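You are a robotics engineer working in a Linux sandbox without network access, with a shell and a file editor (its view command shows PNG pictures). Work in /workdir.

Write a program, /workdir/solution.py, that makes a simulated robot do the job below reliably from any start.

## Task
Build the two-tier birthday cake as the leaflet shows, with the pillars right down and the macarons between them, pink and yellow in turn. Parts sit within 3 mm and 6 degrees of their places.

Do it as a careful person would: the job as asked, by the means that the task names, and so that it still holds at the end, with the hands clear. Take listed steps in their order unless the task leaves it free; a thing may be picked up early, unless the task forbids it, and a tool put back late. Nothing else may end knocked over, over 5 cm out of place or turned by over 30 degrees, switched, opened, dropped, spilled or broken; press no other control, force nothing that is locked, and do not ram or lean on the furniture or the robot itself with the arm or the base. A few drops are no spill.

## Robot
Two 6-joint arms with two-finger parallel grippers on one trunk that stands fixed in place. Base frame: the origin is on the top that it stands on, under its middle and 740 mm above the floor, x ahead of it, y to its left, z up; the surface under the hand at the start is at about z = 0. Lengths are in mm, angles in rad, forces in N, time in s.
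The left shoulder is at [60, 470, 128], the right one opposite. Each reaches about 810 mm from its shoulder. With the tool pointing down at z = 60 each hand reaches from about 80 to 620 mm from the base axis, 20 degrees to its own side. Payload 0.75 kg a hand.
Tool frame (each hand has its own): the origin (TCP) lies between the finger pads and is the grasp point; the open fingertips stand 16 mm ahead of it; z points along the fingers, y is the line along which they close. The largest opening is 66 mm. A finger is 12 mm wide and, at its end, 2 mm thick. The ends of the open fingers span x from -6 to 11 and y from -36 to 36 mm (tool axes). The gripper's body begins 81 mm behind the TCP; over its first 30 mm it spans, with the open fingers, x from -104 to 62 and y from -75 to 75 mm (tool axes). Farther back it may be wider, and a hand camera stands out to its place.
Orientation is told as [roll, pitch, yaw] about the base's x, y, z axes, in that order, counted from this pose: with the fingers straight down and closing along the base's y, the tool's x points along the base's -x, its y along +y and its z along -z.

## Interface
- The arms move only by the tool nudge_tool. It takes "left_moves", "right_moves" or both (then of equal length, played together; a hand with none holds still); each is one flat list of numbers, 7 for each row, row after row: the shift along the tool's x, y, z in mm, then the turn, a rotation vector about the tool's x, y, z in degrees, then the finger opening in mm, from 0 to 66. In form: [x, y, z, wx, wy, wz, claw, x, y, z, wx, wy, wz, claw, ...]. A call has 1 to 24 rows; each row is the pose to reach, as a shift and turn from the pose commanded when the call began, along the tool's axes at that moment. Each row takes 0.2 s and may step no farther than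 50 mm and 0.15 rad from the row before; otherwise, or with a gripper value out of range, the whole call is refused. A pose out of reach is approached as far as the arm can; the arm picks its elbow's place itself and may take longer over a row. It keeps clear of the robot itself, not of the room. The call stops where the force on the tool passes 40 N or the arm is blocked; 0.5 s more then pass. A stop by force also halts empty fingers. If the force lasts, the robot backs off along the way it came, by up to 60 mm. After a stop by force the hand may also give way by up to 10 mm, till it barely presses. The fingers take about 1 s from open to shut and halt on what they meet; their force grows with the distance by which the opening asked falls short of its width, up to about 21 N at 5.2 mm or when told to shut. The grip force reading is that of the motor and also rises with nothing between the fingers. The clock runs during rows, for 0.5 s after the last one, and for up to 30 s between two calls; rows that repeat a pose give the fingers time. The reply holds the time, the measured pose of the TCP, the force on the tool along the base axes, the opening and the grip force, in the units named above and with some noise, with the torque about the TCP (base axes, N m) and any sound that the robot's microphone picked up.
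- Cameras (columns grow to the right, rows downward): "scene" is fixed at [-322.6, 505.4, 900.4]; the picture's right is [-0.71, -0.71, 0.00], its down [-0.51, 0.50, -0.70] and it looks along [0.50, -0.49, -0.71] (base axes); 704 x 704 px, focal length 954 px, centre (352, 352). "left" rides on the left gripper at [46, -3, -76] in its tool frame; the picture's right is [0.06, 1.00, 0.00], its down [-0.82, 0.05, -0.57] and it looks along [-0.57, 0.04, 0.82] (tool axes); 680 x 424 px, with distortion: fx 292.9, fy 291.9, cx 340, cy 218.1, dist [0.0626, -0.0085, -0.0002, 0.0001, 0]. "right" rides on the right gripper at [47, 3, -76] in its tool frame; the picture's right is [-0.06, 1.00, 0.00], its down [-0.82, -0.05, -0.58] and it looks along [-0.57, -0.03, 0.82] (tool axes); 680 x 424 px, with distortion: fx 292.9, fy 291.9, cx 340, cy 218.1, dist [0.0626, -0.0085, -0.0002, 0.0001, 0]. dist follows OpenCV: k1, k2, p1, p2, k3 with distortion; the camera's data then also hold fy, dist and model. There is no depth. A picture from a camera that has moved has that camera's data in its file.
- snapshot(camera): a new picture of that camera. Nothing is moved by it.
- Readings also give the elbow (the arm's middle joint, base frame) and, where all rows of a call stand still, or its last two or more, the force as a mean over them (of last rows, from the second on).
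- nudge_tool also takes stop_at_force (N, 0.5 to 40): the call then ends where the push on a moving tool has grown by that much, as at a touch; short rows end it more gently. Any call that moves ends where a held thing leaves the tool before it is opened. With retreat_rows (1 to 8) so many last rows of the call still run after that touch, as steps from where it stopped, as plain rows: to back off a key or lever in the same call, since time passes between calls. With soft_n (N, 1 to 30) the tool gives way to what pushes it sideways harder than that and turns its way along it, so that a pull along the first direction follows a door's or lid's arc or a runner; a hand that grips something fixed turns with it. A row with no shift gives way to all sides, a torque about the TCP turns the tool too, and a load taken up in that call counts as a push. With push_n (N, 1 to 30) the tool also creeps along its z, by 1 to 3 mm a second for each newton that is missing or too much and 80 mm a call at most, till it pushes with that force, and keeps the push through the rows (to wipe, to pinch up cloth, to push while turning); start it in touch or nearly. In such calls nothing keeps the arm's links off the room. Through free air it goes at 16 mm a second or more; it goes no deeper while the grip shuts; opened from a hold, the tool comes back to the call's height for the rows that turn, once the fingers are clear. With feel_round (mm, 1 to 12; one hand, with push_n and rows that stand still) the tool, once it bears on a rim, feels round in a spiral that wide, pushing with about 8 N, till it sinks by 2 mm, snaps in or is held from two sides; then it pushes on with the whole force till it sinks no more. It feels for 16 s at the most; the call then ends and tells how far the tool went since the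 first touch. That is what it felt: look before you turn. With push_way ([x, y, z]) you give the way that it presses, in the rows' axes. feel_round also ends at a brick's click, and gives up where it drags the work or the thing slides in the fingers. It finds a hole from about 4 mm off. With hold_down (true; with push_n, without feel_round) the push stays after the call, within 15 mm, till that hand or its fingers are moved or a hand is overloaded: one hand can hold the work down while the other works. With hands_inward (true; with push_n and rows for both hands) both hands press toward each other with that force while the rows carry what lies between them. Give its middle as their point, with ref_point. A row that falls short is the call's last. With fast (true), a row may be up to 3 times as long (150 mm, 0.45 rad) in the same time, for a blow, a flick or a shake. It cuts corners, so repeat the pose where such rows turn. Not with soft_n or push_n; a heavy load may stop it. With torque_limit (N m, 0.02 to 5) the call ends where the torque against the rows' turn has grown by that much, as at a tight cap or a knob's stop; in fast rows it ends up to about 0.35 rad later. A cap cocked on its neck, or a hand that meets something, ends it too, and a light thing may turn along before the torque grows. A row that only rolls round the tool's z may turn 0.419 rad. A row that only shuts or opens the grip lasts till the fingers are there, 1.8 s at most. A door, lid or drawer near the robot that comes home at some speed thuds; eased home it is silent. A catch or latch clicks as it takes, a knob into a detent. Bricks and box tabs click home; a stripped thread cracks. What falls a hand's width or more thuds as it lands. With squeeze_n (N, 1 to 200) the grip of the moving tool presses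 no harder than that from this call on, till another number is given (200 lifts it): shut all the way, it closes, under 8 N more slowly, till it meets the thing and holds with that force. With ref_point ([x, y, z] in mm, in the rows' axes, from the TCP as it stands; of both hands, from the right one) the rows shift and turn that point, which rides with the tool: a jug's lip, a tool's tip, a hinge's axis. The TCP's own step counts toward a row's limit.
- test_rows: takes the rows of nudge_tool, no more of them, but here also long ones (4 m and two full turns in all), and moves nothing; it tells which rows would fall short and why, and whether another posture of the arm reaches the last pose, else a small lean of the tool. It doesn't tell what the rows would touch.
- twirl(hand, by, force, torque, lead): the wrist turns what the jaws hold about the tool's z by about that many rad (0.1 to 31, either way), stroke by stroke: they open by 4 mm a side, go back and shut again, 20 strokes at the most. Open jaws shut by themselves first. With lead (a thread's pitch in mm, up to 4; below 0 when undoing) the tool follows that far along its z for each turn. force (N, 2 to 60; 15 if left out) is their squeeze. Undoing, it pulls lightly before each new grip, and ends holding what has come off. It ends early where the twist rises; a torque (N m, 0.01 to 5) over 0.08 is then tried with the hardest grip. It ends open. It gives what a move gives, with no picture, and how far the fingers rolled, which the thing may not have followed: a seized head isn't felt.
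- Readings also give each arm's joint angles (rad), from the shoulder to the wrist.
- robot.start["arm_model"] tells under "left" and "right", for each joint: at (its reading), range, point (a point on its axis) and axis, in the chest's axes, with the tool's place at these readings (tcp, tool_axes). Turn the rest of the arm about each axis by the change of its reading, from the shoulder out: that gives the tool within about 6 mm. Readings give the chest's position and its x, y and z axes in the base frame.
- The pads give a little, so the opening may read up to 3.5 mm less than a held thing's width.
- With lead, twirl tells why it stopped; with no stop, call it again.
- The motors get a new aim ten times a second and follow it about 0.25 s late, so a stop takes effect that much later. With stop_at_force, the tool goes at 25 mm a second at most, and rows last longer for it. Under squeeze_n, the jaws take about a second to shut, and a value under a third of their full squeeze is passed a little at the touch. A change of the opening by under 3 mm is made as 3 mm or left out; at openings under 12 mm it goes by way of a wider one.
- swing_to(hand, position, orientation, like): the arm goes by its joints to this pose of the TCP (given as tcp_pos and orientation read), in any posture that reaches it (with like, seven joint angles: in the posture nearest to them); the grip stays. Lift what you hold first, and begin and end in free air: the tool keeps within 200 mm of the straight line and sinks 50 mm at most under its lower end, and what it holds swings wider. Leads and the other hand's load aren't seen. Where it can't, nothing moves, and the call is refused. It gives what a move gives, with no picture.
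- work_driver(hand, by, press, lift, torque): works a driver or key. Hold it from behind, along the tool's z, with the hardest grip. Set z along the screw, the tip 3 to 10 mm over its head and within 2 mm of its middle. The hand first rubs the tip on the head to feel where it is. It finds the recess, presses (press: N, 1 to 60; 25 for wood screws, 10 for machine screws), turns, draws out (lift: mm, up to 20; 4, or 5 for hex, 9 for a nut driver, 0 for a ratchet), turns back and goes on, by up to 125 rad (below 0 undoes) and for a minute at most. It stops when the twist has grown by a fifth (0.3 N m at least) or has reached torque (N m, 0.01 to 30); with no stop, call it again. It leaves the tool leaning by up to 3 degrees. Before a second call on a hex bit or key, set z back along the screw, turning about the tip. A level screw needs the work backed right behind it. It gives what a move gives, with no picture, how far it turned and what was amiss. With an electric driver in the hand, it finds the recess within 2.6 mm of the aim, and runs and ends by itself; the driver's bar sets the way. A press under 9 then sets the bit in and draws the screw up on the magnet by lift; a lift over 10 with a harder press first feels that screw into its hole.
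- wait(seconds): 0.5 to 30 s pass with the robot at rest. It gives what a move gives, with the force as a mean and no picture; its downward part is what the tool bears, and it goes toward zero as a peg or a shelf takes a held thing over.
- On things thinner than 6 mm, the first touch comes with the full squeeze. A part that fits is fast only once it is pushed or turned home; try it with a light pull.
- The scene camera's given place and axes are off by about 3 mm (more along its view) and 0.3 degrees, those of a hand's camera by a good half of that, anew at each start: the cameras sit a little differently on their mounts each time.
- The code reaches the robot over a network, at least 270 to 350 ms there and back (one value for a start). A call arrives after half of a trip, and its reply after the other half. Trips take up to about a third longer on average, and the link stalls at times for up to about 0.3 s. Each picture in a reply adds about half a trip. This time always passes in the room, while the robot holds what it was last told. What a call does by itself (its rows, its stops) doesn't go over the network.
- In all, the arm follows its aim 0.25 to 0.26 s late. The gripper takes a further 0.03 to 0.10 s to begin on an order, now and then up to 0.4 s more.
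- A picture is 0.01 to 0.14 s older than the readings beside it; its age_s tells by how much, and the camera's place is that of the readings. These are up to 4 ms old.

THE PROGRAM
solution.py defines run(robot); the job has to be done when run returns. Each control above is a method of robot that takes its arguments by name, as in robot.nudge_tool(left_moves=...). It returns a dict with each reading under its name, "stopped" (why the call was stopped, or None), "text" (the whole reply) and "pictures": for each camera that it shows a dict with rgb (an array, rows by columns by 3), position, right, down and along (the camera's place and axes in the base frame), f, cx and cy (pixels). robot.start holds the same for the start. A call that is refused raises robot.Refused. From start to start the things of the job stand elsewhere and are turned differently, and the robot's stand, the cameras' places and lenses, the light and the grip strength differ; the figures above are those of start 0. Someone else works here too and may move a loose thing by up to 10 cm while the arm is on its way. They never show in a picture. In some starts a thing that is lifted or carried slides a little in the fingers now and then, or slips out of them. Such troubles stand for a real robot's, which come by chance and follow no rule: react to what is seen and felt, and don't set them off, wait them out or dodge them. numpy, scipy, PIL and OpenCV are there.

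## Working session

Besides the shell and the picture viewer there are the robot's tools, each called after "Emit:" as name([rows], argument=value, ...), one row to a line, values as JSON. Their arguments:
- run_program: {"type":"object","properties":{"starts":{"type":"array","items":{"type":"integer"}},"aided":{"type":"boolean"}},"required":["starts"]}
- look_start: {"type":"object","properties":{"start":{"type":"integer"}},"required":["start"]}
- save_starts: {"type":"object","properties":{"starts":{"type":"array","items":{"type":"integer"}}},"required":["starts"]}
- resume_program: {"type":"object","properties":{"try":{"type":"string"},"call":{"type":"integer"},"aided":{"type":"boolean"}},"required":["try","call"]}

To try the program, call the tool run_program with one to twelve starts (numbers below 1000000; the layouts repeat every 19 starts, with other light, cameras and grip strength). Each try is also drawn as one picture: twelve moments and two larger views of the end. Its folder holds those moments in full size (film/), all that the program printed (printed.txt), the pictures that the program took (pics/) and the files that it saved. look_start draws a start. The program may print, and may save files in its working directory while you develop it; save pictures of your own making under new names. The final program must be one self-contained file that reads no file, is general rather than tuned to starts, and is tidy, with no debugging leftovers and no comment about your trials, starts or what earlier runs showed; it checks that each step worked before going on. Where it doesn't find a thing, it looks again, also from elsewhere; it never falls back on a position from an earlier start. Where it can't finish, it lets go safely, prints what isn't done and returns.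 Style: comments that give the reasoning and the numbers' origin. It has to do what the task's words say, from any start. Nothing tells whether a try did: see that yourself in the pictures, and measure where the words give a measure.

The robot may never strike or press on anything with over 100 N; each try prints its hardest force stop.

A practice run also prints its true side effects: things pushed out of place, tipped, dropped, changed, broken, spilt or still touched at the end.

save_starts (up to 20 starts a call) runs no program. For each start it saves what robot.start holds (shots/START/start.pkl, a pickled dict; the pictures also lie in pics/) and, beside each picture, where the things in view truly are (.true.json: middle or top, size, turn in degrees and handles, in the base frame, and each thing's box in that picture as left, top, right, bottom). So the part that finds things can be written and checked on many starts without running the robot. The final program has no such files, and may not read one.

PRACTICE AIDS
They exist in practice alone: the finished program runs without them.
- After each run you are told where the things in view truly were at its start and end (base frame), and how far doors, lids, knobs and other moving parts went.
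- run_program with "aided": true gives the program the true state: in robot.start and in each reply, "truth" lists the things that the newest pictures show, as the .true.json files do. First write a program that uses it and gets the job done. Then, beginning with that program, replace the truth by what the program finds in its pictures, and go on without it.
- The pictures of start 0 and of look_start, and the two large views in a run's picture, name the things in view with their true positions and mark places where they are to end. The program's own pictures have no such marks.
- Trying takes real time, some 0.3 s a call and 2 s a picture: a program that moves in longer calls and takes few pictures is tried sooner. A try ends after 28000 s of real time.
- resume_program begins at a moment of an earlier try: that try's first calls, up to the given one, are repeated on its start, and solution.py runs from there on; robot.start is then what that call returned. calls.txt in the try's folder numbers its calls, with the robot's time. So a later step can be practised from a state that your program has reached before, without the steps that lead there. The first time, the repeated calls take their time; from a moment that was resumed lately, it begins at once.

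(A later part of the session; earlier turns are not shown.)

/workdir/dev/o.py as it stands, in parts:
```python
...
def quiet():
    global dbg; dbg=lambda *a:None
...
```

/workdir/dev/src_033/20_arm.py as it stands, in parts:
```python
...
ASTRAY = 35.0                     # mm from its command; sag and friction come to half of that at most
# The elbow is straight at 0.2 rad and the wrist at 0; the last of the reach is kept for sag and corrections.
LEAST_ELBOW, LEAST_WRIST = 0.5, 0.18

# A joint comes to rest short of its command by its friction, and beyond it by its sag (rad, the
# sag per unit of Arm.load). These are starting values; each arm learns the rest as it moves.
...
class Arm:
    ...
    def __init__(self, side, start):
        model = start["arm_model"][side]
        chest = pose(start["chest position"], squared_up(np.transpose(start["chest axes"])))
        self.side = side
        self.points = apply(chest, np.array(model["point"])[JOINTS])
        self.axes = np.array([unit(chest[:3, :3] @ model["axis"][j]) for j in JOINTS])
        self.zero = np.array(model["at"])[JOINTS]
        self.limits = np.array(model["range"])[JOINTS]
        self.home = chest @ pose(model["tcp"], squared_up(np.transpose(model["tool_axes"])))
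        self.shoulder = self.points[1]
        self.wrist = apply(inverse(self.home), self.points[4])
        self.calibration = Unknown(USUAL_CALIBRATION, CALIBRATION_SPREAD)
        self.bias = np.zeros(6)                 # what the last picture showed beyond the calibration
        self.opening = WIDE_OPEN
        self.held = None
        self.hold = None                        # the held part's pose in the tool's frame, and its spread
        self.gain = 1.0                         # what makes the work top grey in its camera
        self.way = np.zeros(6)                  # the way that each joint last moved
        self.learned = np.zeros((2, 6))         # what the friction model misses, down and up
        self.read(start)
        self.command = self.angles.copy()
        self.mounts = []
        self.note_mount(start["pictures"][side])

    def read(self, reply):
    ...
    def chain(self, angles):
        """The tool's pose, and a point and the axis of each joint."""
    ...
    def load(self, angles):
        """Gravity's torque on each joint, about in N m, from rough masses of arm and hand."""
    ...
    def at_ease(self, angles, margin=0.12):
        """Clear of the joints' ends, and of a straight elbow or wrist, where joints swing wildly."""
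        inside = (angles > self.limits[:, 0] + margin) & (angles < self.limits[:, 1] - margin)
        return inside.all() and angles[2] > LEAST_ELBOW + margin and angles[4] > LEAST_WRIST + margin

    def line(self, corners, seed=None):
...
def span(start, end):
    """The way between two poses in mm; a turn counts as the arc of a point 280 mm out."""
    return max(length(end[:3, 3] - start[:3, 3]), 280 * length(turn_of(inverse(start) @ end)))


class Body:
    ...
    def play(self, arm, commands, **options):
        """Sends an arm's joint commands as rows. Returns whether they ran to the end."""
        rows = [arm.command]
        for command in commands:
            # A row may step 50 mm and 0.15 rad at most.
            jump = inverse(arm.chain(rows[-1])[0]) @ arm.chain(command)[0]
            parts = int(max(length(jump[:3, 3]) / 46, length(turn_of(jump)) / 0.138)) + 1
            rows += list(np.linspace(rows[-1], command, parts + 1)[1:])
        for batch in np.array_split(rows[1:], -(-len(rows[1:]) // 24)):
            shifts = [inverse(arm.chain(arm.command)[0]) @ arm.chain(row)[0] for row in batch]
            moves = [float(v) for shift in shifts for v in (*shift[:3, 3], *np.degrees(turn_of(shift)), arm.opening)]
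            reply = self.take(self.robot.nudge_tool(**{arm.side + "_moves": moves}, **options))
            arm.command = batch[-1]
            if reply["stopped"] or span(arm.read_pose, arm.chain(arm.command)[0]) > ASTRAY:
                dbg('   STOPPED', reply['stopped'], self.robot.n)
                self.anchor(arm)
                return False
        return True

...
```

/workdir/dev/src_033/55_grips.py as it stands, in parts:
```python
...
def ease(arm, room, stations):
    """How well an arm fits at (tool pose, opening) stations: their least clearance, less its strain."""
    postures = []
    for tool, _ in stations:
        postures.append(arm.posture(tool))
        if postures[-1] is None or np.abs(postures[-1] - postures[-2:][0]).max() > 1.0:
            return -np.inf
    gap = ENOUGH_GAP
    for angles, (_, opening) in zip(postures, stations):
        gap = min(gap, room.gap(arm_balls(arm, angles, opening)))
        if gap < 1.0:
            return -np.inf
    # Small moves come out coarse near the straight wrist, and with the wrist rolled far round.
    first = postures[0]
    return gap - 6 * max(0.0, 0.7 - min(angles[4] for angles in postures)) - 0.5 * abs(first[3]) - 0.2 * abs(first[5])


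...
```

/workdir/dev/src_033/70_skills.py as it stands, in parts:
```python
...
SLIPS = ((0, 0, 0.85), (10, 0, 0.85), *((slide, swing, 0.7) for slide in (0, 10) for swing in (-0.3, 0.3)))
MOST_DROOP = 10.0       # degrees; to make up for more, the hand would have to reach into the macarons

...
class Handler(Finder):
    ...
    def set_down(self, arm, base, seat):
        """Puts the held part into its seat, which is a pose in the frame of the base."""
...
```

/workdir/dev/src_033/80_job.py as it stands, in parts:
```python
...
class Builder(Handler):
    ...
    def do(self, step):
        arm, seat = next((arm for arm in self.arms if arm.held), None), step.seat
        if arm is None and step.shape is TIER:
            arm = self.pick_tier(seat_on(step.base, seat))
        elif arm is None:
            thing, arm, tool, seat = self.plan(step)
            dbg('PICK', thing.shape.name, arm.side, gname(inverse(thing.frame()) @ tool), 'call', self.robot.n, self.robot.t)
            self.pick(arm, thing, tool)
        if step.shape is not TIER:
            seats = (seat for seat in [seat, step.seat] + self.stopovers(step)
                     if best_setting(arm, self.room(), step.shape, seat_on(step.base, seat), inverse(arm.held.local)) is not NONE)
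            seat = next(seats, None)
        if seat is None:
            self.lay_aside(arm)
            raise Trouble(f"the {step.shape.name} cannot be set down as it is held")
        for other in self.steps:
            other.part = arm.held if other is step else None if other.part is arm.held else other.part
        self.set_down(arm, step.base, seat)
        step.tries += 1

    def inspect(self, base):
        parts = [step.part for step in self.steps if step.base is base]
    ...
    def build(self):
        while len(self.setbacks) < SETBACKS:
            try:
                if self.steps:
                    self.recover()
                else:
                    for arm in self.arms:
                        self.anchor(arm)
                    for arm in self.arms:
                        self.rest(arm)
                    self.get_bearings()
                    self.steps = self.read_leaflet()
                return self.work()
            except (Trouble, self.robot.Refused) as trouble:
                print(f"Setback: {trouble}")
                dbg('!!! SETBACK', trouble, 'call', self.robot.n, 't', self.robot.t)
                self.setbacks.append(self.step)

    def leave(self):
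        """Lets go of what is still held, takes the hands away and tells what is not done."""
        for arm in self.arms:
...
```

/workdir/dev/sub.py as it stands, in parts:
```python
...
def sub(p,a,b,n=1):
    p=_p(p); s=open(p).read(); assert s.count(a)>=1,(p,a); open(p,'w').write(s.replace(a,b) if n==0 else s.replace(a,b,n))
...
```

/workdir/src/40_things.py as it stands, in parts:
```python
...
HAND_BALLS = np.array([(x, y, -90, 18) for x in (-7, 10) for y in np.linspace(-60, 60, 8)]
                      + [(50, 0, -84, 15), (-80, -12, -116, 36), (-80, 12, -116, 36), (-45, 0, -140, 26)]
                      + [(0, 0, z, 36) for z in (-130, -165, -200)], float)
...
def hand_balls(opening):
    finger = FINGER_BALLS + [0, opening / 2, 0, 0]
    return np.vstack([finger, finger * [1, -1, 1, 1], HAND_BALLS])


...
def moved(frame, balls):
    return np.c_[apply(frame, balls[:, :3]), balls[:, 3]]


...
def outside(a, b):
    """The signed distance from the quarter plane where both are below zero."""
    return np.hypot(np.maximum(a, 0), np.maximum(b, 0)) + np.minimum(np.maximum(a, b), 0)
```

```bash
cd /workdir && ls -t dev | head -20 && cat dev/e20.py && cat dev/bench.py && grep -h "TEXT" runs/033_*/dbg.txt | sed 's/[-0-9.]\+/#/g' | sort | uniq -c | sort -rn | head -20
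```

```text
e20.py
bench.py
resid.py
bshow.py
sub.py
verdict.py
src_033
h2.py
h4.py
h3.py
h.py
h1.py
o.py
g2.py
g1.py
src_032
full.py
dry2.py
dry6.py
dry.py
def run(robot):
    R=Spy(robot); S=Builder(R); rng=np.random.default_rng(1); out=[]
    for a in S.arms: S.anchor(a)
    for a in S.arms: S.rest(a)
    a=S.right; back=inverse(a.chain(a.command)[0])
    while len(out)<450:
        q=np.array([rng.uniform(-0.3,1.8),rng.uniform(-1.2,0.6),rng.uniform(1.9,2.98),rng.uniform(-1.3,1.3),rng.uniform(0.3,2.05),rng.uniform(-2.9,2.9)])
        tool,pts,_=a.chain(q)
        up=np.c_[np.linspace(pts[1],pts[2],12),np.zeros(12)]
        d=apart(moved(tool,hand_balls(66)),up)
        if tool[2,3]<5 or tool[2,2]>0 or d>150 or d<30: continue
        way=np.linspace(a.command,q,13)[1:]
        sh=[back@a.chain(w)[0] for w in way]
        mv=[float(v) for s in sh for v in (*s[:3,3],*np.degrees(turn_of(s)),66)]
        try: t=robot.test_rows(right_moves=mv)['text']
        except robot.Refused as e: t='REFUSED '+str(e)
        out.append((way,t))
        if len(out)<6: print(t[:400])
    dump((S,out),'self.pkl')
"""bench.py TAG [stride] : replays recorded fits with the current source"""
import sys,re,glob,multiprocessing as mp
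exec(open('/workdir/dev/o.py').read()); quiet(); cv2.setNumThreads(1)
RUNS=os.environ.get('RUNS','033').split()
NAMES={}
def jobs():
    J=[]
    for r in RUNS:
        for d in sorted(glob.glob('/workdir/runs/%s_*'%r)):
            for k,n,nm in re.findall(r'(?s)(close|gauge|check) rec(\d+).*?fit\d+ ([^\n]*)',open(d+'/dbg.txt').read()): J.append((d,k,int(n))); NAMES[J[-1]]=nm
    return J
def centre(t): return apply(t.frame(),[0,0,{'top tier':19,'large cake':35}.get(t.shape.name,getattr(t.shape,'long',0)/2)])
def replay(d,k,n):
    global _measure
    S,V,th,T=getrec(d,n); out=dict(d=d[-11:],k=k,n=n,name=(th[0] if k!='check' else th[1]).shape.name if len(th)>1 or k!='check' else '-',views=len(V))
    t=th[0] if k!='check' else th[-1]
    if k=='gauge':
        arm=V[0].arm; was=arm.hold[0]; S.note_slip(arm,V if t.shape is TIER else V[:1]); out['slipped']=arm.hold[0] is not was
        in_hand(arm,*arm.hold)
    ta=_measure(S,V,th)
    out['agree']=agreement(ta,t); out['others']=[agreement(ta,u) for u in th if u is not t and agreement(ta,u,1)==agreement(ta,u)]
    out['err']=max(np.abs(v.error.value/VIEW_SPREAD).max() for v in V)
    if k=='gauge': out['dy']=(apply(t.local,apply(inverse(was),PAD))-PAD)[1]
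    if len(th)>1:
        b=th[1] if k=='gauge' else th[0]
        tb=true_of(b,T,centre(b)); tt=true_of(t,T,centre(t))
        if 'yaw' in tb and 'yaw' in tt:
            dy=np.radians(wrap(tb['yaw']-np.degrees(bearing(b.frame()[:3,0])),90))
            out['rel']=(about_z(dy)@(centre(t)-centre(b))-(np.array(tt['centre'])-tb['centre']))
            u=unit((centre(t)-centre(b))*[1,1,0]); out['rt']=np.array([out['rel']@u,out['rel']@np.cross(UP,u),out['rel'][2]])
    return out,S,V,th
def one(j):
    try: return replay(*j)[0]
    except Exception: traceback.print_exc()
def report(R):
    for k in ('close','gauge','check'):
        for nm in ('pillar','macaron','top tier','star','candle'):
            r=[o for o in R if o['k']==k and nm in o['name']]
            if not r: continue
            a=np.array([o['agree'] for o in r]); rel=np.array([length(o['rel'][:2]) for o in r if 'rel' in o] or [0]); ot=np.array([x for o in r for x in o['others'] if x==x] or [1])
            print('%-6s%-9s n%4d agree mean %.3f p5 %.2f min %.2f <.5:%2d | others %.3f <.5:%2d | rel med %.2f p95 %.2f max %.1f | viewerr p95 %.1f max %.1f slipped %d dy>1.5 %d'%(k,nm,len(r),a.mean(),np.percentile(a,5),a.min(),(a<.5).sum(),ot.mean(),(ot<.5).sum(),np.median(rel),np.percentile(rel,95),rel.max(),np.percentile([o['err'] for o in r],95),max(o['err'] for o in r),sum(o.get('slipped',0) for o in r),sum(abs(o.get('dy',0))>1.5 for o in r)))
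    for k in ('gauge','check'):
        for nm in ('pillar','macaron','candle'):
            x=np.array([o['rt'] for o in R if o['k']==k and nm in o['name'] and 'rt' in o])
            if len(x): print(k,nm,'radial,tangential,z mean',x.mean(0),'sd',x.std(0))
if __name__=='__main__':
    J=jobs(); J=[j for j in J if len(sys.argv)<3 or j[1] in sys.argv[2]]; J=[j for j in J if os.environ.get('ONLY','') in NAMES[j]]
    t0=time.time()
    with mp.Pool(2) as p: R=[o for o in p.map(one,J,8) if o]
    pickle.dump(R,open('/tmp/b_%s.pkl'%sys.argv[1],'wb')); report(R); print('%.0f s'%(time.time()-t0))
     30    ~~TEXT # taken
     30    ~~TEXT # right joints allow a turn about the tool's z of: [#, #]
     30    ~~TEXT # left joints allow a turn about the tool's z of: [#, #]
      3    ~~TEXT # right hand out of reach, approached as far as the arm can: row # (row #: the arm would meet the robot's body; short by # mm and # rad)
```

```bash
cd /workdir && for d in runs/033_*; do echo "== $d"; grep -v '~~MOVED' $d/dbg.txt | grep -E 'SETBACK|STOPPED|END call|out of reach|NO HELPER|SLIPPED' | cut -c1-200 | head -24; done
```

```text
== runs/033_start39
      hyp SLIPPED 0.60
!!! SETBACK the yellow macaron is not to be seen in the fingers call 215 t 450.8
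      hyp SLIPPED 0.92
      hyp SLIPPED 0.71
!!! SETBACK the star is not where it was call 384 t 818.9
!!! SETBACK the star is not where it was call 412 t 896.7
!!! SETBACK the star is not where it was call 440 t 975.0
END call 441 t 979.8 real 1215 cpu 154
== runs/033_start44
!!! SETBACK the pillar is not where it was call 135 t 298.2
!!! SETBACK the pillar is not where it was call 165 t 376.3
!!! SETBACK the pillar is not where it was call 195 t 450.9
!!! SETBACK the pillar is not where it was call 224 t 524.4
END call 225 t 529.4 real 619 cpu 93
== runs/033_start45
!!! SETBACK the pillar is not where it was call 150 t 320.9
!!! SETBACK the pillar is not where it was call 180 t 393.5
!!! SETBACK the pillar is not where it was call 210 t 463.8
!!! SETBACK the pillar is not where it was call 240 t 536.0
END call 242 t 544.7 real 656 cpu 83
== runs/033_start47
END call 515 t 959.8 real 1181 cpu 122
== runs/033_start48
END call 528 t 960.6 real 1188 cpu 119
== runs/033_start50
      hyp SLIPPED 0.58
      hyp SLIPPED 0.84
!!! SETBACK the pink macaron is not to be seen in the fingers call 195 t 396.6
      hyp SLIPPED 0.85
END call 551 t 1070.1 real 1350 cpu 132
== runs/033_start51
   ~~TEXT 279 right hand out of reach, approached as far as the arm can: row 3 (row 3: the arm would meet the robot's body; short by 4.0 mm and 0.0 rad)
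   ~~TEXT 280 right hand out of reach, approached as far as the arm can: row 1 (row 1: the arm would meet the robot's body; short by 4.0 mm and 0.0 rad)
!!! SETBACK the fingers do not get around the pink macaron call 285 t 535.9
   ~~TEXT 316 right hand out of reach, approached as far as the arm can: row 2 (row 2: the arm would meet the robot's body; short by 6.0 mm and 0.0 rad)
!!! SETBACK the fingers do not get around the pink macaron call 322 t 614.4
   STOPPED None 342
!!! SETBACK the fingers do not get around the pink macaron call 359 t 688.7
   STOPPED None 385
      hyp SLIPPED 0.52
!!! SETBACK the top tier hung too far down call 462 t 890.5
END call 464 t 898.6 real 1050 cpu 116
== runs/033_start52
      hyp SLIPPED 0.76
      hyp SLIPPED 0.77
END call 494 t 996.6 real 1219 cpu 130
== runs/033_start54
!!! SETBACK the pillar is not where it was call 263 t 489.4
      hyp SLIPPED 0.73
END call 512 t 992.8 real 1145 cpu 132
== runs/033_start56
      hyp SLIPPED 0.67
END call 545 t 1075.4 real 1423 cpu 174
```

```bash
cd /workdir && cat dev/o.py dev/sub.py && ls runs/034_* && ls /tmp/*.py 2>/dev/null | head
```

```text
exec(open('/workdir/dev/dv.py').read()); fit=_fit
exec(open('/workdir/dev/w.py').read())
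STARTS=(19,21,23,24,25,28,29,30,33,34,36,37)
dbg=print
def quiet():
    global dbg; dbg=lambda *a:None
def getsv(n):
    D=load(f'/workdir/runs/030_start{n}/sv.pkl')
    for v in D['views']+D['close']: v.balance(1.0)
    return D
def prep(n):
    D=getsv(n); V=D['views']; S=D['S']
    for arm in S.arms:
        own=[v for v in V if v.arm is arm]; g=CELLS[50:190:4,90:350:4]
        arm.gain=128/np.median(np.vstack([v.sample(v.project(g))[v.shows(v.project(g))] for v in own]),0)
        for v in V+D['close']:
            if v.arm is arm: v.balance(arm.gain)
    return D,V,S
def fingers(v):
    arm=v.arm; b=v.blocked.copy(); v.blocked[:]=0
    ends = Shape("fingers", [("black", finger_corners(FINGER, v.gap, side)) for side in (-1, 1)], [])
    f = Thing(ends, arm.tool, arm).doubt([0.3, 0.05, 0.3, 0, 0, 0], arm.tool[:3, :3])
    a=agreement(_fit([v], [f], (10, 6, 3, 2), [arm.calibration]), f); v.blocked=b; return a
def upgrade(S,views=()):
    for a in S.arms:
        c=a.calibration
        if len(c.value)==15:
            c.value=np.insert(c.value,9,[0,0]); c.cov=np.insert(np.insert(c.cov,[9,9],0,0),[9,9],0,1); c.cov[9,9]=c.cov[10,10]=1; c.expected=c.value.copy()
    for t in S.stock+[S.riser]+S.things:
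        if not hasattr(t.error,'expected'): t.error.expected=t.error.value.copy()
    for v in views:
        v.cached=(None,None); v.balance(v.arm.gain)
        if not hasattr(v.error,'expected'): v.error.expected=np.zeros(6)
def getrec(d,n):
    S,V,th,T=load('%s/rec%03d.pkl'%(d,n)); upgrade(S,V); return S,V,th,T
NM={'pillar':'white cake pillar','candle':'red candle','star':'gold star topper','top tier':'small white cake','large cake':'large blue cake'}
def true_of(t,T,c=None):
    c=t.place if c is None else c
    return min(T.get(NM.get(t.shape.name,t.shape.name),[{'centre':[9e3]*3}]),key=lambda u:length(np.array(u['centre'])-c))
import glob
def _p(p): return '/workdir/'+p if '/' in p else glob.glob('/workdir/src/'+p+'*')[0]
def sub(p,a,b,n=1):
    p=_p(p); s=open(p).read(); assert s.count(a)>=1,(p,a); open(p,'w').write(s.replace(a,b) if n==0 else s.replace(a,b,n))
def cut(p,a,b,new):
    """replace from the start of a up to (not including) b; b=None means to the end"""
    p=_p(p); s=open(p).read(); i=s.index(a); j=len(s) if b is None else s.index(b,i); open(p,'w').write(s[:i]+new+s[j:])
calls.txt
dbg.txt
film
film.png
pics
printed.txt
self.pkl
solution.py
/tmp/a.py
/tmp/b.py
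/tmp/c.py
/tmp/e.py
/tmp/ed.py
/tmp/f8old.py
/tmp/h.py
/tmp/l.py
/tmp/m.py
/tmp/old.py
```

```bash
cd /workdir && cat > /tmp/selfm.py <<'E'
exec(open('/workdir/dev/o.py').read()); quiet()
import glob,re
S,out=load(glob.glob('/workdir/runs/034_*')[0]+'/self.pkl')
a=S.right
from collections import Counter
print(Counter(re.sub(r'[-\d.]+','#',t)[:150] for _,t in out).most_common(8))
def self_gap(arm,q,opening=66):
    tool,pts,_=arm.chain(q)
    b=moved(tool,np.vstack([HAND_BALLS*[1,1,1,1.4],hand_balls(opening)[:-len(HAND_BALLS):9]]))
    foot=outside(np.linalg.norm(b[:,:2]-arm.shoulder[:2],axis=1)-116,b[:,2]-100)
    up=cdist(b[:,:3],np.linspace(pts[1],pts[2],12)).min(1)-60
    return (np.minimum(foot,up)-b[:,3]).min()
X=[]
for way,t in out:
    m=re.search(r"row (\d+)[^)]*?(robot's body|itself|own)",t)
    bad=[int(r) for r in re.findall(r"row (\d+): the arm would meet",t)]
    first=min(bad) if bad else 13
    for k,q in enumerate(way[:first],1):
        X.append((self_gap(a,q),k==first))
X=np.array(X)
for lo in range(-40,50,5):
    s=(X[:,0]>=lo)&(X[:,0]<lo+5); print(lo,s.sum(),int(X[s,1].sum()))
print('>50',(X[:,0]>=50).sum(),X[X[:,0]>=50,1].sum())
E
python3 /tmp/selfm.py
```

```text
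[('every row is in reach', 291), ("right hand would fall short: row #, # (row #: the arm would meet the robot's body; short by # mm and # rad; no clear posture reaches the last pose fro", 38), ("right hand would fall short: row # (row #: the arm would meet the robot's body; short by # mm and # rad; no clear posture reaches the last pose from h", 37), ("right hand would fall short: row #, #, # (row #: the arm would meet the robot's body; short by # mm and # rad; no clear posture reaches the last pose ", 23), ("right hand would fall short: row #, #, #, # (row #: the arm would meet the robot's body; short by # mm and # rad; no clear posture reaches the last po", 15), ("right hand would fall short: row #, #, #, #, # (row #: the arm would meet the robot's body; short by # mm and # rad; no clear posture reaches the last", 12), ('right hand would fall short: row # (row #: joint # at its end (# is at the shoulder); short by # mm and # rad; another posture of the arm reaches the ', 8), ('right hand would fall short: row #, #, # (row #: joint # at its end (# is at the shoulder); short by # mm and # rad; another posture of the arm reache', 6)]
-40 9 2
-35 20 9
-30 12 6
-25 31 18
-20 37 19
-15 63 30
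-10 51 19
-5 70 10
0 88 2
5 93 0
10 89 0
15 90 0
20 102 1
25 111 0
30 102 0
35 94 0
40 128 0
45 126 0
>50 3872 0.0
```

```bash
cd /workdir && cat >> /tmp/selfm.py <<'E'
def self_gap2(arm,q):
    tool,pts,_=arm.chain(q)
    b=moved(tool,np.vstack([HAND_BALLS*[1,1,1,1.4],[0,0,-10,R]]))
    foot=outside(np.linalg.norm(b[:,:2]-arm.shoulder[:2],axis=1)-116,b[:,2]-100)
    up=cdist(b[:,:3],np.linspace(pts[1],pts[2],12)).min(1)-60
    return (np.minimum(foot,up)-b[:,3]).min()
for R in (1,20,30):
  X=[]
  for way,t in out:
    bad=[int(r) for r in re.findall(r"row (\d+): the arm would meet",t)]
    first=min(bad) if bad else 13
    for k,q in enumerate(way[:first],1):
        X.append((self_gap2(a,q),k==first,q[2]))
  X=np.array(X); print(R,'worst hits',np.sort(X[X[:,1]>0,0])[-8:],'free but gap<5:',((X[:,0]<5)&(X[:,1]==0)).sum(),'min elbow',X[X[:,0]<10,2].min())
E
python3 /tmp/selfm.py | tail -3; cat dev/dry.py
```

```text
1 worst hits [26.73 27.57 27.85 30.39 30.95 31.71 32.2  32.58] free but gap<5: 197 min elbow 2.2767186997233373
20 worst hits [11.95 12.58 12.71 13.2  14.72 15.27 19.02 21.89] free but gap<5: 223 min elbow 2.2252914771458374
30 worst hits [ 4.43  4.72  5.01  5.27  7.31  7.94  9.02 21.89] free but gap<5: 251 min elbow 2.201287467154251
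"""kinematic dry run with perfect perception"""
exec(open('/workdir/dev/o.py').read())
VERB=os.environ.get('V')
NOTES=[]
def dbg(*a):
    s=' '.join(str(x) for x in a)
    if VERB: print(s)
    if any(k in s for k in ('NO HELPER','SETBACK','STOPOVER','no travel','LOW')): NOTES.append(CUR[0]+s.strip()[:60])
    if s.startswith('=== STEP'): CUR[0]='%s:'%a[1]
    if s.startswith('PICK'): PICKS.append(a[1][:2]+a[2][0].upper()+(a[3] if a[1] in('star','candle') else a[3].split('/')[1].strip('s')) if a[0]=='PICK' else 'tier'+a[1][0].upper())
CUR=['']; PICKS=[]
def keep(S): return ''
def record(*a): return ''
def agreement(*a): return 0.9
class Fake:
    n=0; t=0
    class Refused(Exception): pass
    def __init__(s,start): s.start=start
    def wait(s,**k): return None
    def near(s,t): return ''
def truth_of(n):
    T={}
    for c in ('scene','left','right'):
        J=json.load(open(f'/workdir/shots/{n}/pics/000_{c}.true.json')); J=J if isinstance(J,list) else J['things']
        for t in J:
            if not any(length(np.array(u['centre'])-t['centre'])<3 for u in T.get(t['name'],[])): T.setdefault(t['name'],[]).append(t)
    for m in STARTS:
        if m%19==n and any(len(T.get(k,[]))<c for k,c in (('gold star topper',1),('cake leaflet',1),('pink macaron',2),('yellow macaron',2))):
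            for k,v in getsv(m)['truth'].items():
                if len(v)>len(T.get(k,[])): T[k]=v
    T['n']=n
    return T
LEAF={1:(542,-3),3:(507,-55),0:(461,-138),2:(571,-26),4:(532,8),5:(451,-53),6:(535,27),9:(542,150),10:(550,-40),11:(502,-91),14:(387,34),15:(519,0),17:(569,32),18:(408,103)}
class Dry(Builder):
    worst=99; rows=0; elbow=0
    def take(s,r): return r
    def check_seats(s,*a): pass
    def anchor(s,arm): arm.way=np.zeros(6); arm.command=arm.angles+arm.lead(arm.angles,arm.way)
    def follow(s,arm,legs,**o):
        qs=np.vstack([arm.paced(*l) for l in legs]); s.rows+=len(qs)+4; s.robot.n+=1; s.robot.t=round(s.rows*.2)
        arm.gap=max(arm.opening,arm.held.shape.width+1 if arm.held else 0)
        room=s.room([t for t in s.things if t is s.target or (t is s.riser and s.target is s.tier)],balls=coarse(s.balls(s.other(arm))) if not s.meeting else None)
        for q in qs:
            g=room.gap(arm_balls(arm,q,arm.gap))
            if arm is s.left: s.elbow=max(s.elbow,arm.chain(q)[1][2][1])
            if g<s.worst: s.worst=g; s.where=CUR[0]+sys._getframe(2).f_code.co_name
        arm.angles=qs[-1]; return True
    target=None; meeting=False; where=''
    def grip(s,arm,opening,rows=1,**o):
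        arm.opening=opening; arm.gap=max(opening,s.target.shape.width+1 if opening==0 else 0); arm.read_gap=s.target.shape.width*.9; s.rows+=9
    def look(s,arm):
        s.rows+=2
        class V: pass
        v=V(); v.arm=arm; v.tool=arm.tool; return v
    def measure(s,*a,**k): return None
    def gauge(s,arm,eyes,others=()):
        s.rows+=2*len(eyes); return None
    def pick(s,arm,thing,tool): s.target=thing; return super().pick(arm,thing,tool)
    def pick_tier(s,seat): s.target=s.tier; return super().pick_tier(seat)
    def take_stock(s,views): pass
    def get_bearings(s):
        s.survey(); T=s.T
        fr=lambda t,z=0,per=2*np.pi: pose([*t['centre'][:2],z],about_z(wrap(np.radians(t['yaw']),per)))
        s.cake.put(fr(T['large blue cake'][0],0,np.pi/2)); s.tier.put(fr(T['small white cake'][0],50,np.pi/2)); s.riser.put(fr(T['small white cake'][0]))
        used=set()
        for t in s.stock:
            if t.shape in BLOCKS:
                rods=T['white cake pillar' if t.shape is PILLAR_BLOCK else 'red candle']; P=np.array([r['centre'][:2] for r in rods],float)
                d=P[cdist(P,P).argmax()//len(P)]-P[cdist(P,P).argmax()%len(P)]
                t.put(pose([*P.mean(0),0],about_z(bearing(d))))
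            elif t.shape is LEAFLET:
                u=T.get('cake leaflet',[{'centre':s.cake.place+[260,0,0],'yaw':-90}])[0]; A=about_z(np.radians(u['yaw']+90)); t.put(pose(np.r_[u['centre'][:2],0]-A[:,0]*90,A))
                if s.T['n'] in LEAF: t.put(pose([*LEAF[s.T['n']],0],A))
            elif t.shape is STAR:
                u=T['gold star topper'][0]; A=about_z(np.radians(u['yaw']))@turn([np.radians(92),0,0]); t.put(pose(np.array(u['centre'])-A[:,2]*58,A))
            elif t.shape in MACARONS.values():
                L=[u for u in T.get(t.shape.name,[]) if id(u) not in used] or [{'centre':[150,-330,0],'yaw':0}]; used.add(id(L[0])); t.put(fr(L[0]))
        s.things+=s.stock+[s.riser]
        slants = (0, 0.8), (-1.2, 0.6), (1.2, 0.6), (0, 0.3), (0.6, 0.5), (-0.6, 1.0)
        k=len(s.circle(s.cake.place + UP * (CAKE_TOP + 5), slants, (230, 280)))
        if k<12: NOTES.append('circle%d'%k)
SETBACKS=3
if __name__=='__main__':
  for n in [int(a) for a in sys.argv[1:]] or range(19):
    t0=time.time(); NOTES.clear(); PICKS.clear(); CUR[0]=''
    S=Dry(Fake(pickle.load(open(f'/workdir/shots/{n}/start.pkl','rb')))); S.T=truth_of(n)
    import io,contextlib
    with contextlib.redirect_stdout(sys.stdout if VERB else io.StringIO()): S.build(); S.leave()
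    print(n,'done',sum(s.done for s in S.steps),'t',S.robot.t,'cpu %.0f'%(time.time()-t0),'gap %.1f'%S.worst,S.where,'elbow %.0f'%S.elbow,' '.join(PICKS),NOTES,flush=True)
```

```bash
cd /workdir && cat > /tmp/ed.py <<'E'
exec(open('/workdir/dev/sub.py').read())
sub('20_','''        """Clear of the joints' ends, and of a straight elbow or wrist, where joints swing wildly."""
        inside = (angles > self.limits[:, 0] + margin) & (angles < self.limits[:, 1] - margin)
        return inside.all() and angles[2] > LEAST_ELBOW + margin and angles[4] > LEAST_WRIST + margin
''','''        """Clear of the joints' ends, of itself, and of a straight elbow or wrist, where joints swing wildly."""
        inside = (angles > self.limits[:, 0] + margin) & (angles < self.limits[:, 1] - margin)
        bent = angles[2] > LEAST_ELBOW + margin and angles[4] > LEAST_WRIST + margin
        return inside.all() and bent and (angles[2] < FOLDED_ELBOW or self.own_gap(angles) > 70 * margin)

    def own_gap(self, angles):
        """The hand's way to where the robot halts it, before its own foot and upper arm, as test_rows tells."""
        tool, points, _ = self.chain(angles)
        balls = moved(tool, np.vstack([HAND_BALLS * [1, 1, 1, 1.4], [0, 0, -10, 30]]))
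        foot = outside(np.linalg.norm(balls[:, :2] - self.shoulder[:2], axis=1) - 116, balls[:, 2] - 100)
        upper_arm = cdist(balls[:, :3], np.linspace(points[1], points[2], 12)).min(axis=1) - 60
        return (np.minimum(foot, upper_arm) - balls[:, 3]).min()
''')
sub('20_','''LEAST_ELBOW, LEAST_WRIST = 0.5, 0.18
''','''LEAST_ELBOW, LEAST_WRIST = 0.5, 0.18
FOLDED_ELBOW = 2.0                # only from here on can the hand come near to its own arm
''')
sub('20_','''            if reply["stopped"] or span(arm.read_pose, arm.chain(arm.command)[0]) > ASTRAY:''',
'''            if reply["stopped"] or "out of reach" in reply["text"] or span(arm.read_pose, arm.chain(arm.command)[0]) > ASTRAY:''')
sub('20_','''        self.learned = np.zeros((2, 6))         # what the friction model misses, down and up
''','''        self.learned = np.zeros((2, 6))         # what the friction model misses, down and up
        self.shunned = []                       # the tool's poses at the setbacks of the present step
''')
sub('55_','''    first = postures[0]
    return gap - 6 * max(0.0, 0.7 - min(angles[4] for angles in postures)) - 0.5 * abs(first[3]) - 0.2 * abs(first[5])
''','''    strain = 6 * max(0.0, 0.7 - min(angles[4] for angles in postures)) + 0.5 * abs(postures[0][3]) + 0.2 * abs(postures[0][5])
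    # What has gone wrong from one side is rather tried from another, some 20 degrees off at least.
    return gap - strain - 4 * sum(any(span(tool, spot) < 100 for tool, _ in stations) for spot in arm.shunned)
''')
sub('80_','''        self.set_down(arm, step.base, seat)
        step.tries += 1
''','''        self.set_down(arm, step.base, seat)
        step.tries += 1
        self.left.shunned, self.right.shunned = [], []
''')
sub('80_','''                self.setbacks.append(self.step)
''','''                self.setbacks.append(self.step)
                for arm in self.arms:
                    arm.shunned.append(arm.tool)
''')
sub('70_','MOST_DROOP = 10.0 ','MOST_DROOP = 12.5 ')
E
python3 /tmp/ed.py && cat dev/bshow.py && export OMP_NUM_THREADS=1 OPENBLAS_NUM_THREADS=1 && python3 dev/bshow.py 2 1.0 39:42 39:43 39:44 50:37
```

```text
"""bshow.py cols scale start:rec ..."""
import sys
A=sys.argv[1:]; exec(open('/workdir/dev/bench.py').read().split("if __name__")[0])
J={(d.split('start')[1],n):(d,k,n) for d,k,n in jobs()}; ims=[]
def draw(S,V,th,sc=1.5):
    out=[]; room=Room(list(dict.fromkeys(S.things+th)))
    for v in V:
        im=cv2.resize(np.clip(v.rgb,0,255).astype(np.uint8)[...,::-1],None,fx=sc,fy=sc,interpolation=cv2.INTER_CUBIC)
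        for t in th:
            fr=t.drawn(V); pts,nr,num=outline(v,t.pieces,fr)
            if len(pts): ok=room.in_sight(v.camera[:3,3],apply(fr,pts),t); pts,nr,num=pts[ok],nr[ok],num[ok]
            if not len(pts): continue
            px=v.project(apply(fr,pts)); e,g=seek_edges(v,px,nr,np.array([t.pieces[n][0] for n in num]),2)
            for p,q,ok in zip(px,e,g): cv2.circle(im,tuple(int(u) for u in np.round((p+.5)*sc-.5)),1,(0,255,0) if ok and np.linalg.norm(p-q)<1.3 else (0,0,255),-1)
        out.append(im[:int(300*sc),int(70*sc):int(610*sc)].copy())
    return out
if __name__=='__main__':
  for a in A[2:]:
    s,n=a.split(':'); o,S,V,th=replay(*J[s,int(n)]); print(a,o)
    for im in draw(S,V,th,float(A[1])): cv2.putText(im,a,(5,20),0,.7,(0,255,255),2); ims.append(im)
  sheet(ims,int(A[0]),'/workdir/v/a.jpg')
39:42 {'d': '033_start39', 'k': 'gauge', 'n': 42, 'name': 'yellow macaron', 'views': 2, 'slipped': True, 'agree': np.float64(0.42424242424242425), 'others': [np.float64(0.7721518987341772), np.float64(0.9206349206349206), np.float64(0.9375), np.float64(0.9671052631578947)], 'err': np.float64(0.7219530038260802), 'dy': np.float64(-1.414181857734069), 'rel': array([ 0.47, -1.3 , -1.47]), 'rt': array([ 0.55, -1.27, -1.47])}
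39:43 {'d': '033_start39', 'k': 'gauge', 'n': 43, 'name': 'yellow macaron', 'views': 2, 'slipped': False, 'agree': np.float64(0.2222222222222222), 'others': [np.float64(0.3575418994413408), np.float64(0.90625), np.float64(0.9080459770114943), np.float64(0.6666666666666666)], 'err': np.float64(1.4297303136753847), 'dy': np.float64(-0.26796480721592264), 'rel': array([-0.5 , -4.41, -1.49]), 'rt': array([-0.04, -4.43, -1.49])}
39:44 {'d': '033_start39', 'k': 'gauge', 'n': 44, 'name': 'yellow macaron', 'views': 2, 'slipped': True, 'agree': np.float64(0.9425287356321839), 'others': [np.float64(0.4744186046511628), np.float64(0.9270833333333334), np.float64(0.782051282051282), np.float64(0.8314606741573034)], 'err': np.float64(1.2239450417801245), 'dy': np.float64(1.661538447758753), 'rel': array([ 0.42, -0.99,  0.15]), 'rt': array([-0.51,  0.95,  0.15])}
50:37 {'d': '033_start50', 'k': 'gauge', 'n': 37, 'name': 'pink macaron', 'views': 2, 'slipped': False, 'agree': np.float64(0.01639344262295082), 'others': [np.float64(0.5632911392405063), np.float64(0.8765432098765432), np.float64(0.0), np.float64(0.9344262295081968)], 'err': np.float64(1.4926900444255886), 'dy': np.float64(0.018557068618916484), 'rel': array([ 8.73, -5.34, -0.25]), 'rt': array([-5.36, -8.72, -0.25])}
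```

View /workdir/v/a.jpg

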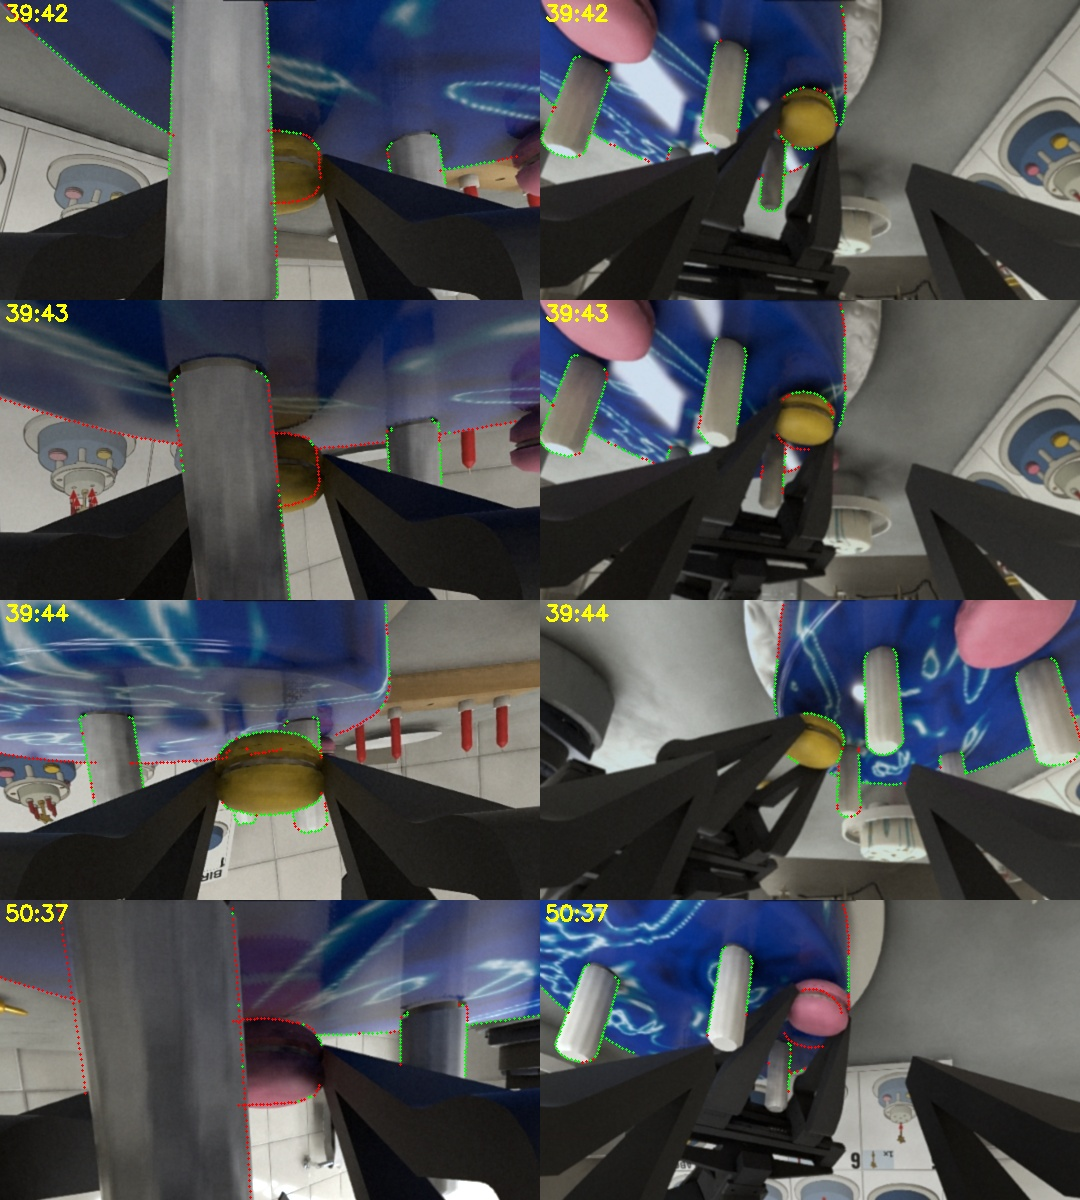

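```bash
cd /workdir && export OMP_NUM_THREADS=1 OPENBLAS_NUM_THREADS=1 && python3 dev/bench.py own gauge | head -5 && sed -i 's/S.note_slip(arm,V if t.shape is TIER else V\[:1\])/S.note_slip(arm,V)/' dev/bench.py && python3 dev/bench.py all gauge && python3 - <<'E'
import pickle,numpy as np
np.set_printoptions(precision=1,suppress=True)
A,B=(pickle.load(open('/tmp/b_%s.pkl'%t,'rb')) for t in ('own','all'))
for a,b in zip(A,B):
    if a['slipped'] or b['slipped'] or min(a['agree'],b['agree'])<.5: print(a['d'],a['n'],a['name'],a['views'],'own',a['slipped'],'%.2f'%a['agree'],a.get('rel'),'| all',b['slipped'],'%.2f'%b['agree'],b.get('rel'))
E
```

```text
gauge pillar    n 126 agree mean 0.795 p5 0.65 min 0.52 <.5: 0 | others 0.889 <.5: 0 | rel med 0.77 p95 1.63 max 2.0 | viewerr p95 1.6 max 2.1 slipped 0 dy>1.5 0
gauge macaron   n 122 agree mean 0.869 p5 0.65 min 0.02 <.5: 3 | others 0.858 <.5: 4 | rel med 1.10 p95 2.13 max 10.2 | viewerr p95 1.6 max 3.3 slipped 4 dy>1.5 1
gauge top tier  n  32 agree mean 0.790 p5 0.72 min 0.70 <.5: 0 | others 0.697 <.5: 8 | rel med 1.20 p95 2.51 max 3.8 | viewerr p95 2.8 max 4.3 slipped 5 dy>1.5 0
gauge star      n  24 agree mean 0.842 p5 0.65 min 0.63 <.5: 0 | others 0.888 <.5: 0 | rel med 0.81 p95 1.68 max 2.6 | viewerr p95 2.1 max 2.3 slipped 0 dy>1.5 0
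gauge candle    n  83 agree mean 0.771 p5 0.69 min 0.55 <.5: 0 | others 0.819 <.5: 0 | rel med 0.71 p95 1.33 max 1.5 | viewerr p95 2.1 max 2.5 slipped 0 dy>1.5 0
gauge pillar    n 126 agree mean 0.795 p5 0.65 min 0.52 <.5: 0 | others 0.889 <.5: 0 | rel med 0.78 p95 1.63 max 2.0 | viewerr p95 1.6 max 2.1 slipped 0 dy>1.5 0
gauge macaron   n 122 agree mean 0.884 p5 0.73 min 0.54 <.5: 0 | others 0.858 <.5: 4 | rel med 1.08 p95 2.07 max 3.2 | viewerr p95 1.6 max 3.3 slipped 4 dy>1.5 1
gauge top tier  n  32 agree mean 0.790 p5 0.72 min 0.70 <.5: 0 | others 0.697 <.5: 8 | rel med 1.20 p95 2.51 max 3.8 | viewerr p95 2.8 max 4.3 slipped 5 dy>1.5 0
gauge star      n  24 agree mean 0.841 p5 0.65 min 0.63 <.5: 0 | others 0.887 <.5: 0 | rel med 0.81 p95 1.65 max 2.4 | viewerr p95 2.1 max 2.3 slipped 0 dy>1.5 0
gauge candle    n  83 agree mean 0.770 p5 0.69 min 0.55 <.5: 0 | others 0.819 <.5: 0 | rel med 0.71 p95 1.33 max 1.5 | viewerr p95 2.1 max 2.5 slipped 0 dy>1.5 0
gauge pillar radial,tangential,z mean [ 0.42 -0.12  0.69] sd [0.58 0.62 0.5 ]
gauge macaron radial,tangential,z mean [0.25 0.08 0.35] sd [0.77 0.93 0.62]
gauge candle radial,tangential,z mean [ 0.12 -0.04  1.39] sd [0.6  0.53 0.71]
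91 s
033_start39 42 yellow macaron 2 own True 0.42 [ 0.5 -1.3 -1.5] | all False 0.77 [0.5 0.5 0.5]
033_start39 43 yellow macaron 2 own False 0.22 [-0.5 -4.4 -1.5] | all True 0.73 [ 1.  -0.7  0. ]
033_start39 44 yellow macaron 2 own True 0.94 [ 0.4 -1.   0.1] | all True 0.95 [ 0.5 -0.9  0.1]
033_start39 72 top tier 2 own True 0.79 None | all True 0.79 None
033_start50 37 pink macaron 2 own False 0.02 [ 8.7 -5.3 -0.3] | all True 0.92 [ 1.1  0.4 -0.4]
033_start50 38 pink macaron 2 own True 0.86 [ 1.1 -0.8 -0.7] | all True 0.86 [ 1.  -0.7 -0.6]
033_start50 46 pink macaron 2 own True 0.65 [-0.3 -0.9  0.8] | all False 0.64 [ 0.4 -0.7  0.4]
033_start51 81 top tier 2 own True 0.70 None | all True 0.70 None
033_start52 64 top tier 2 own True 0.80 [0.3 0.4 1.5] | all True 0.80 [0.3 0.4 1.5]
033_start54 65 top tier 2 own True 0.78 None | all True 0.78 None
033_start56 62 top tier 2 own True 0.77 None | all True 0.77 None
```

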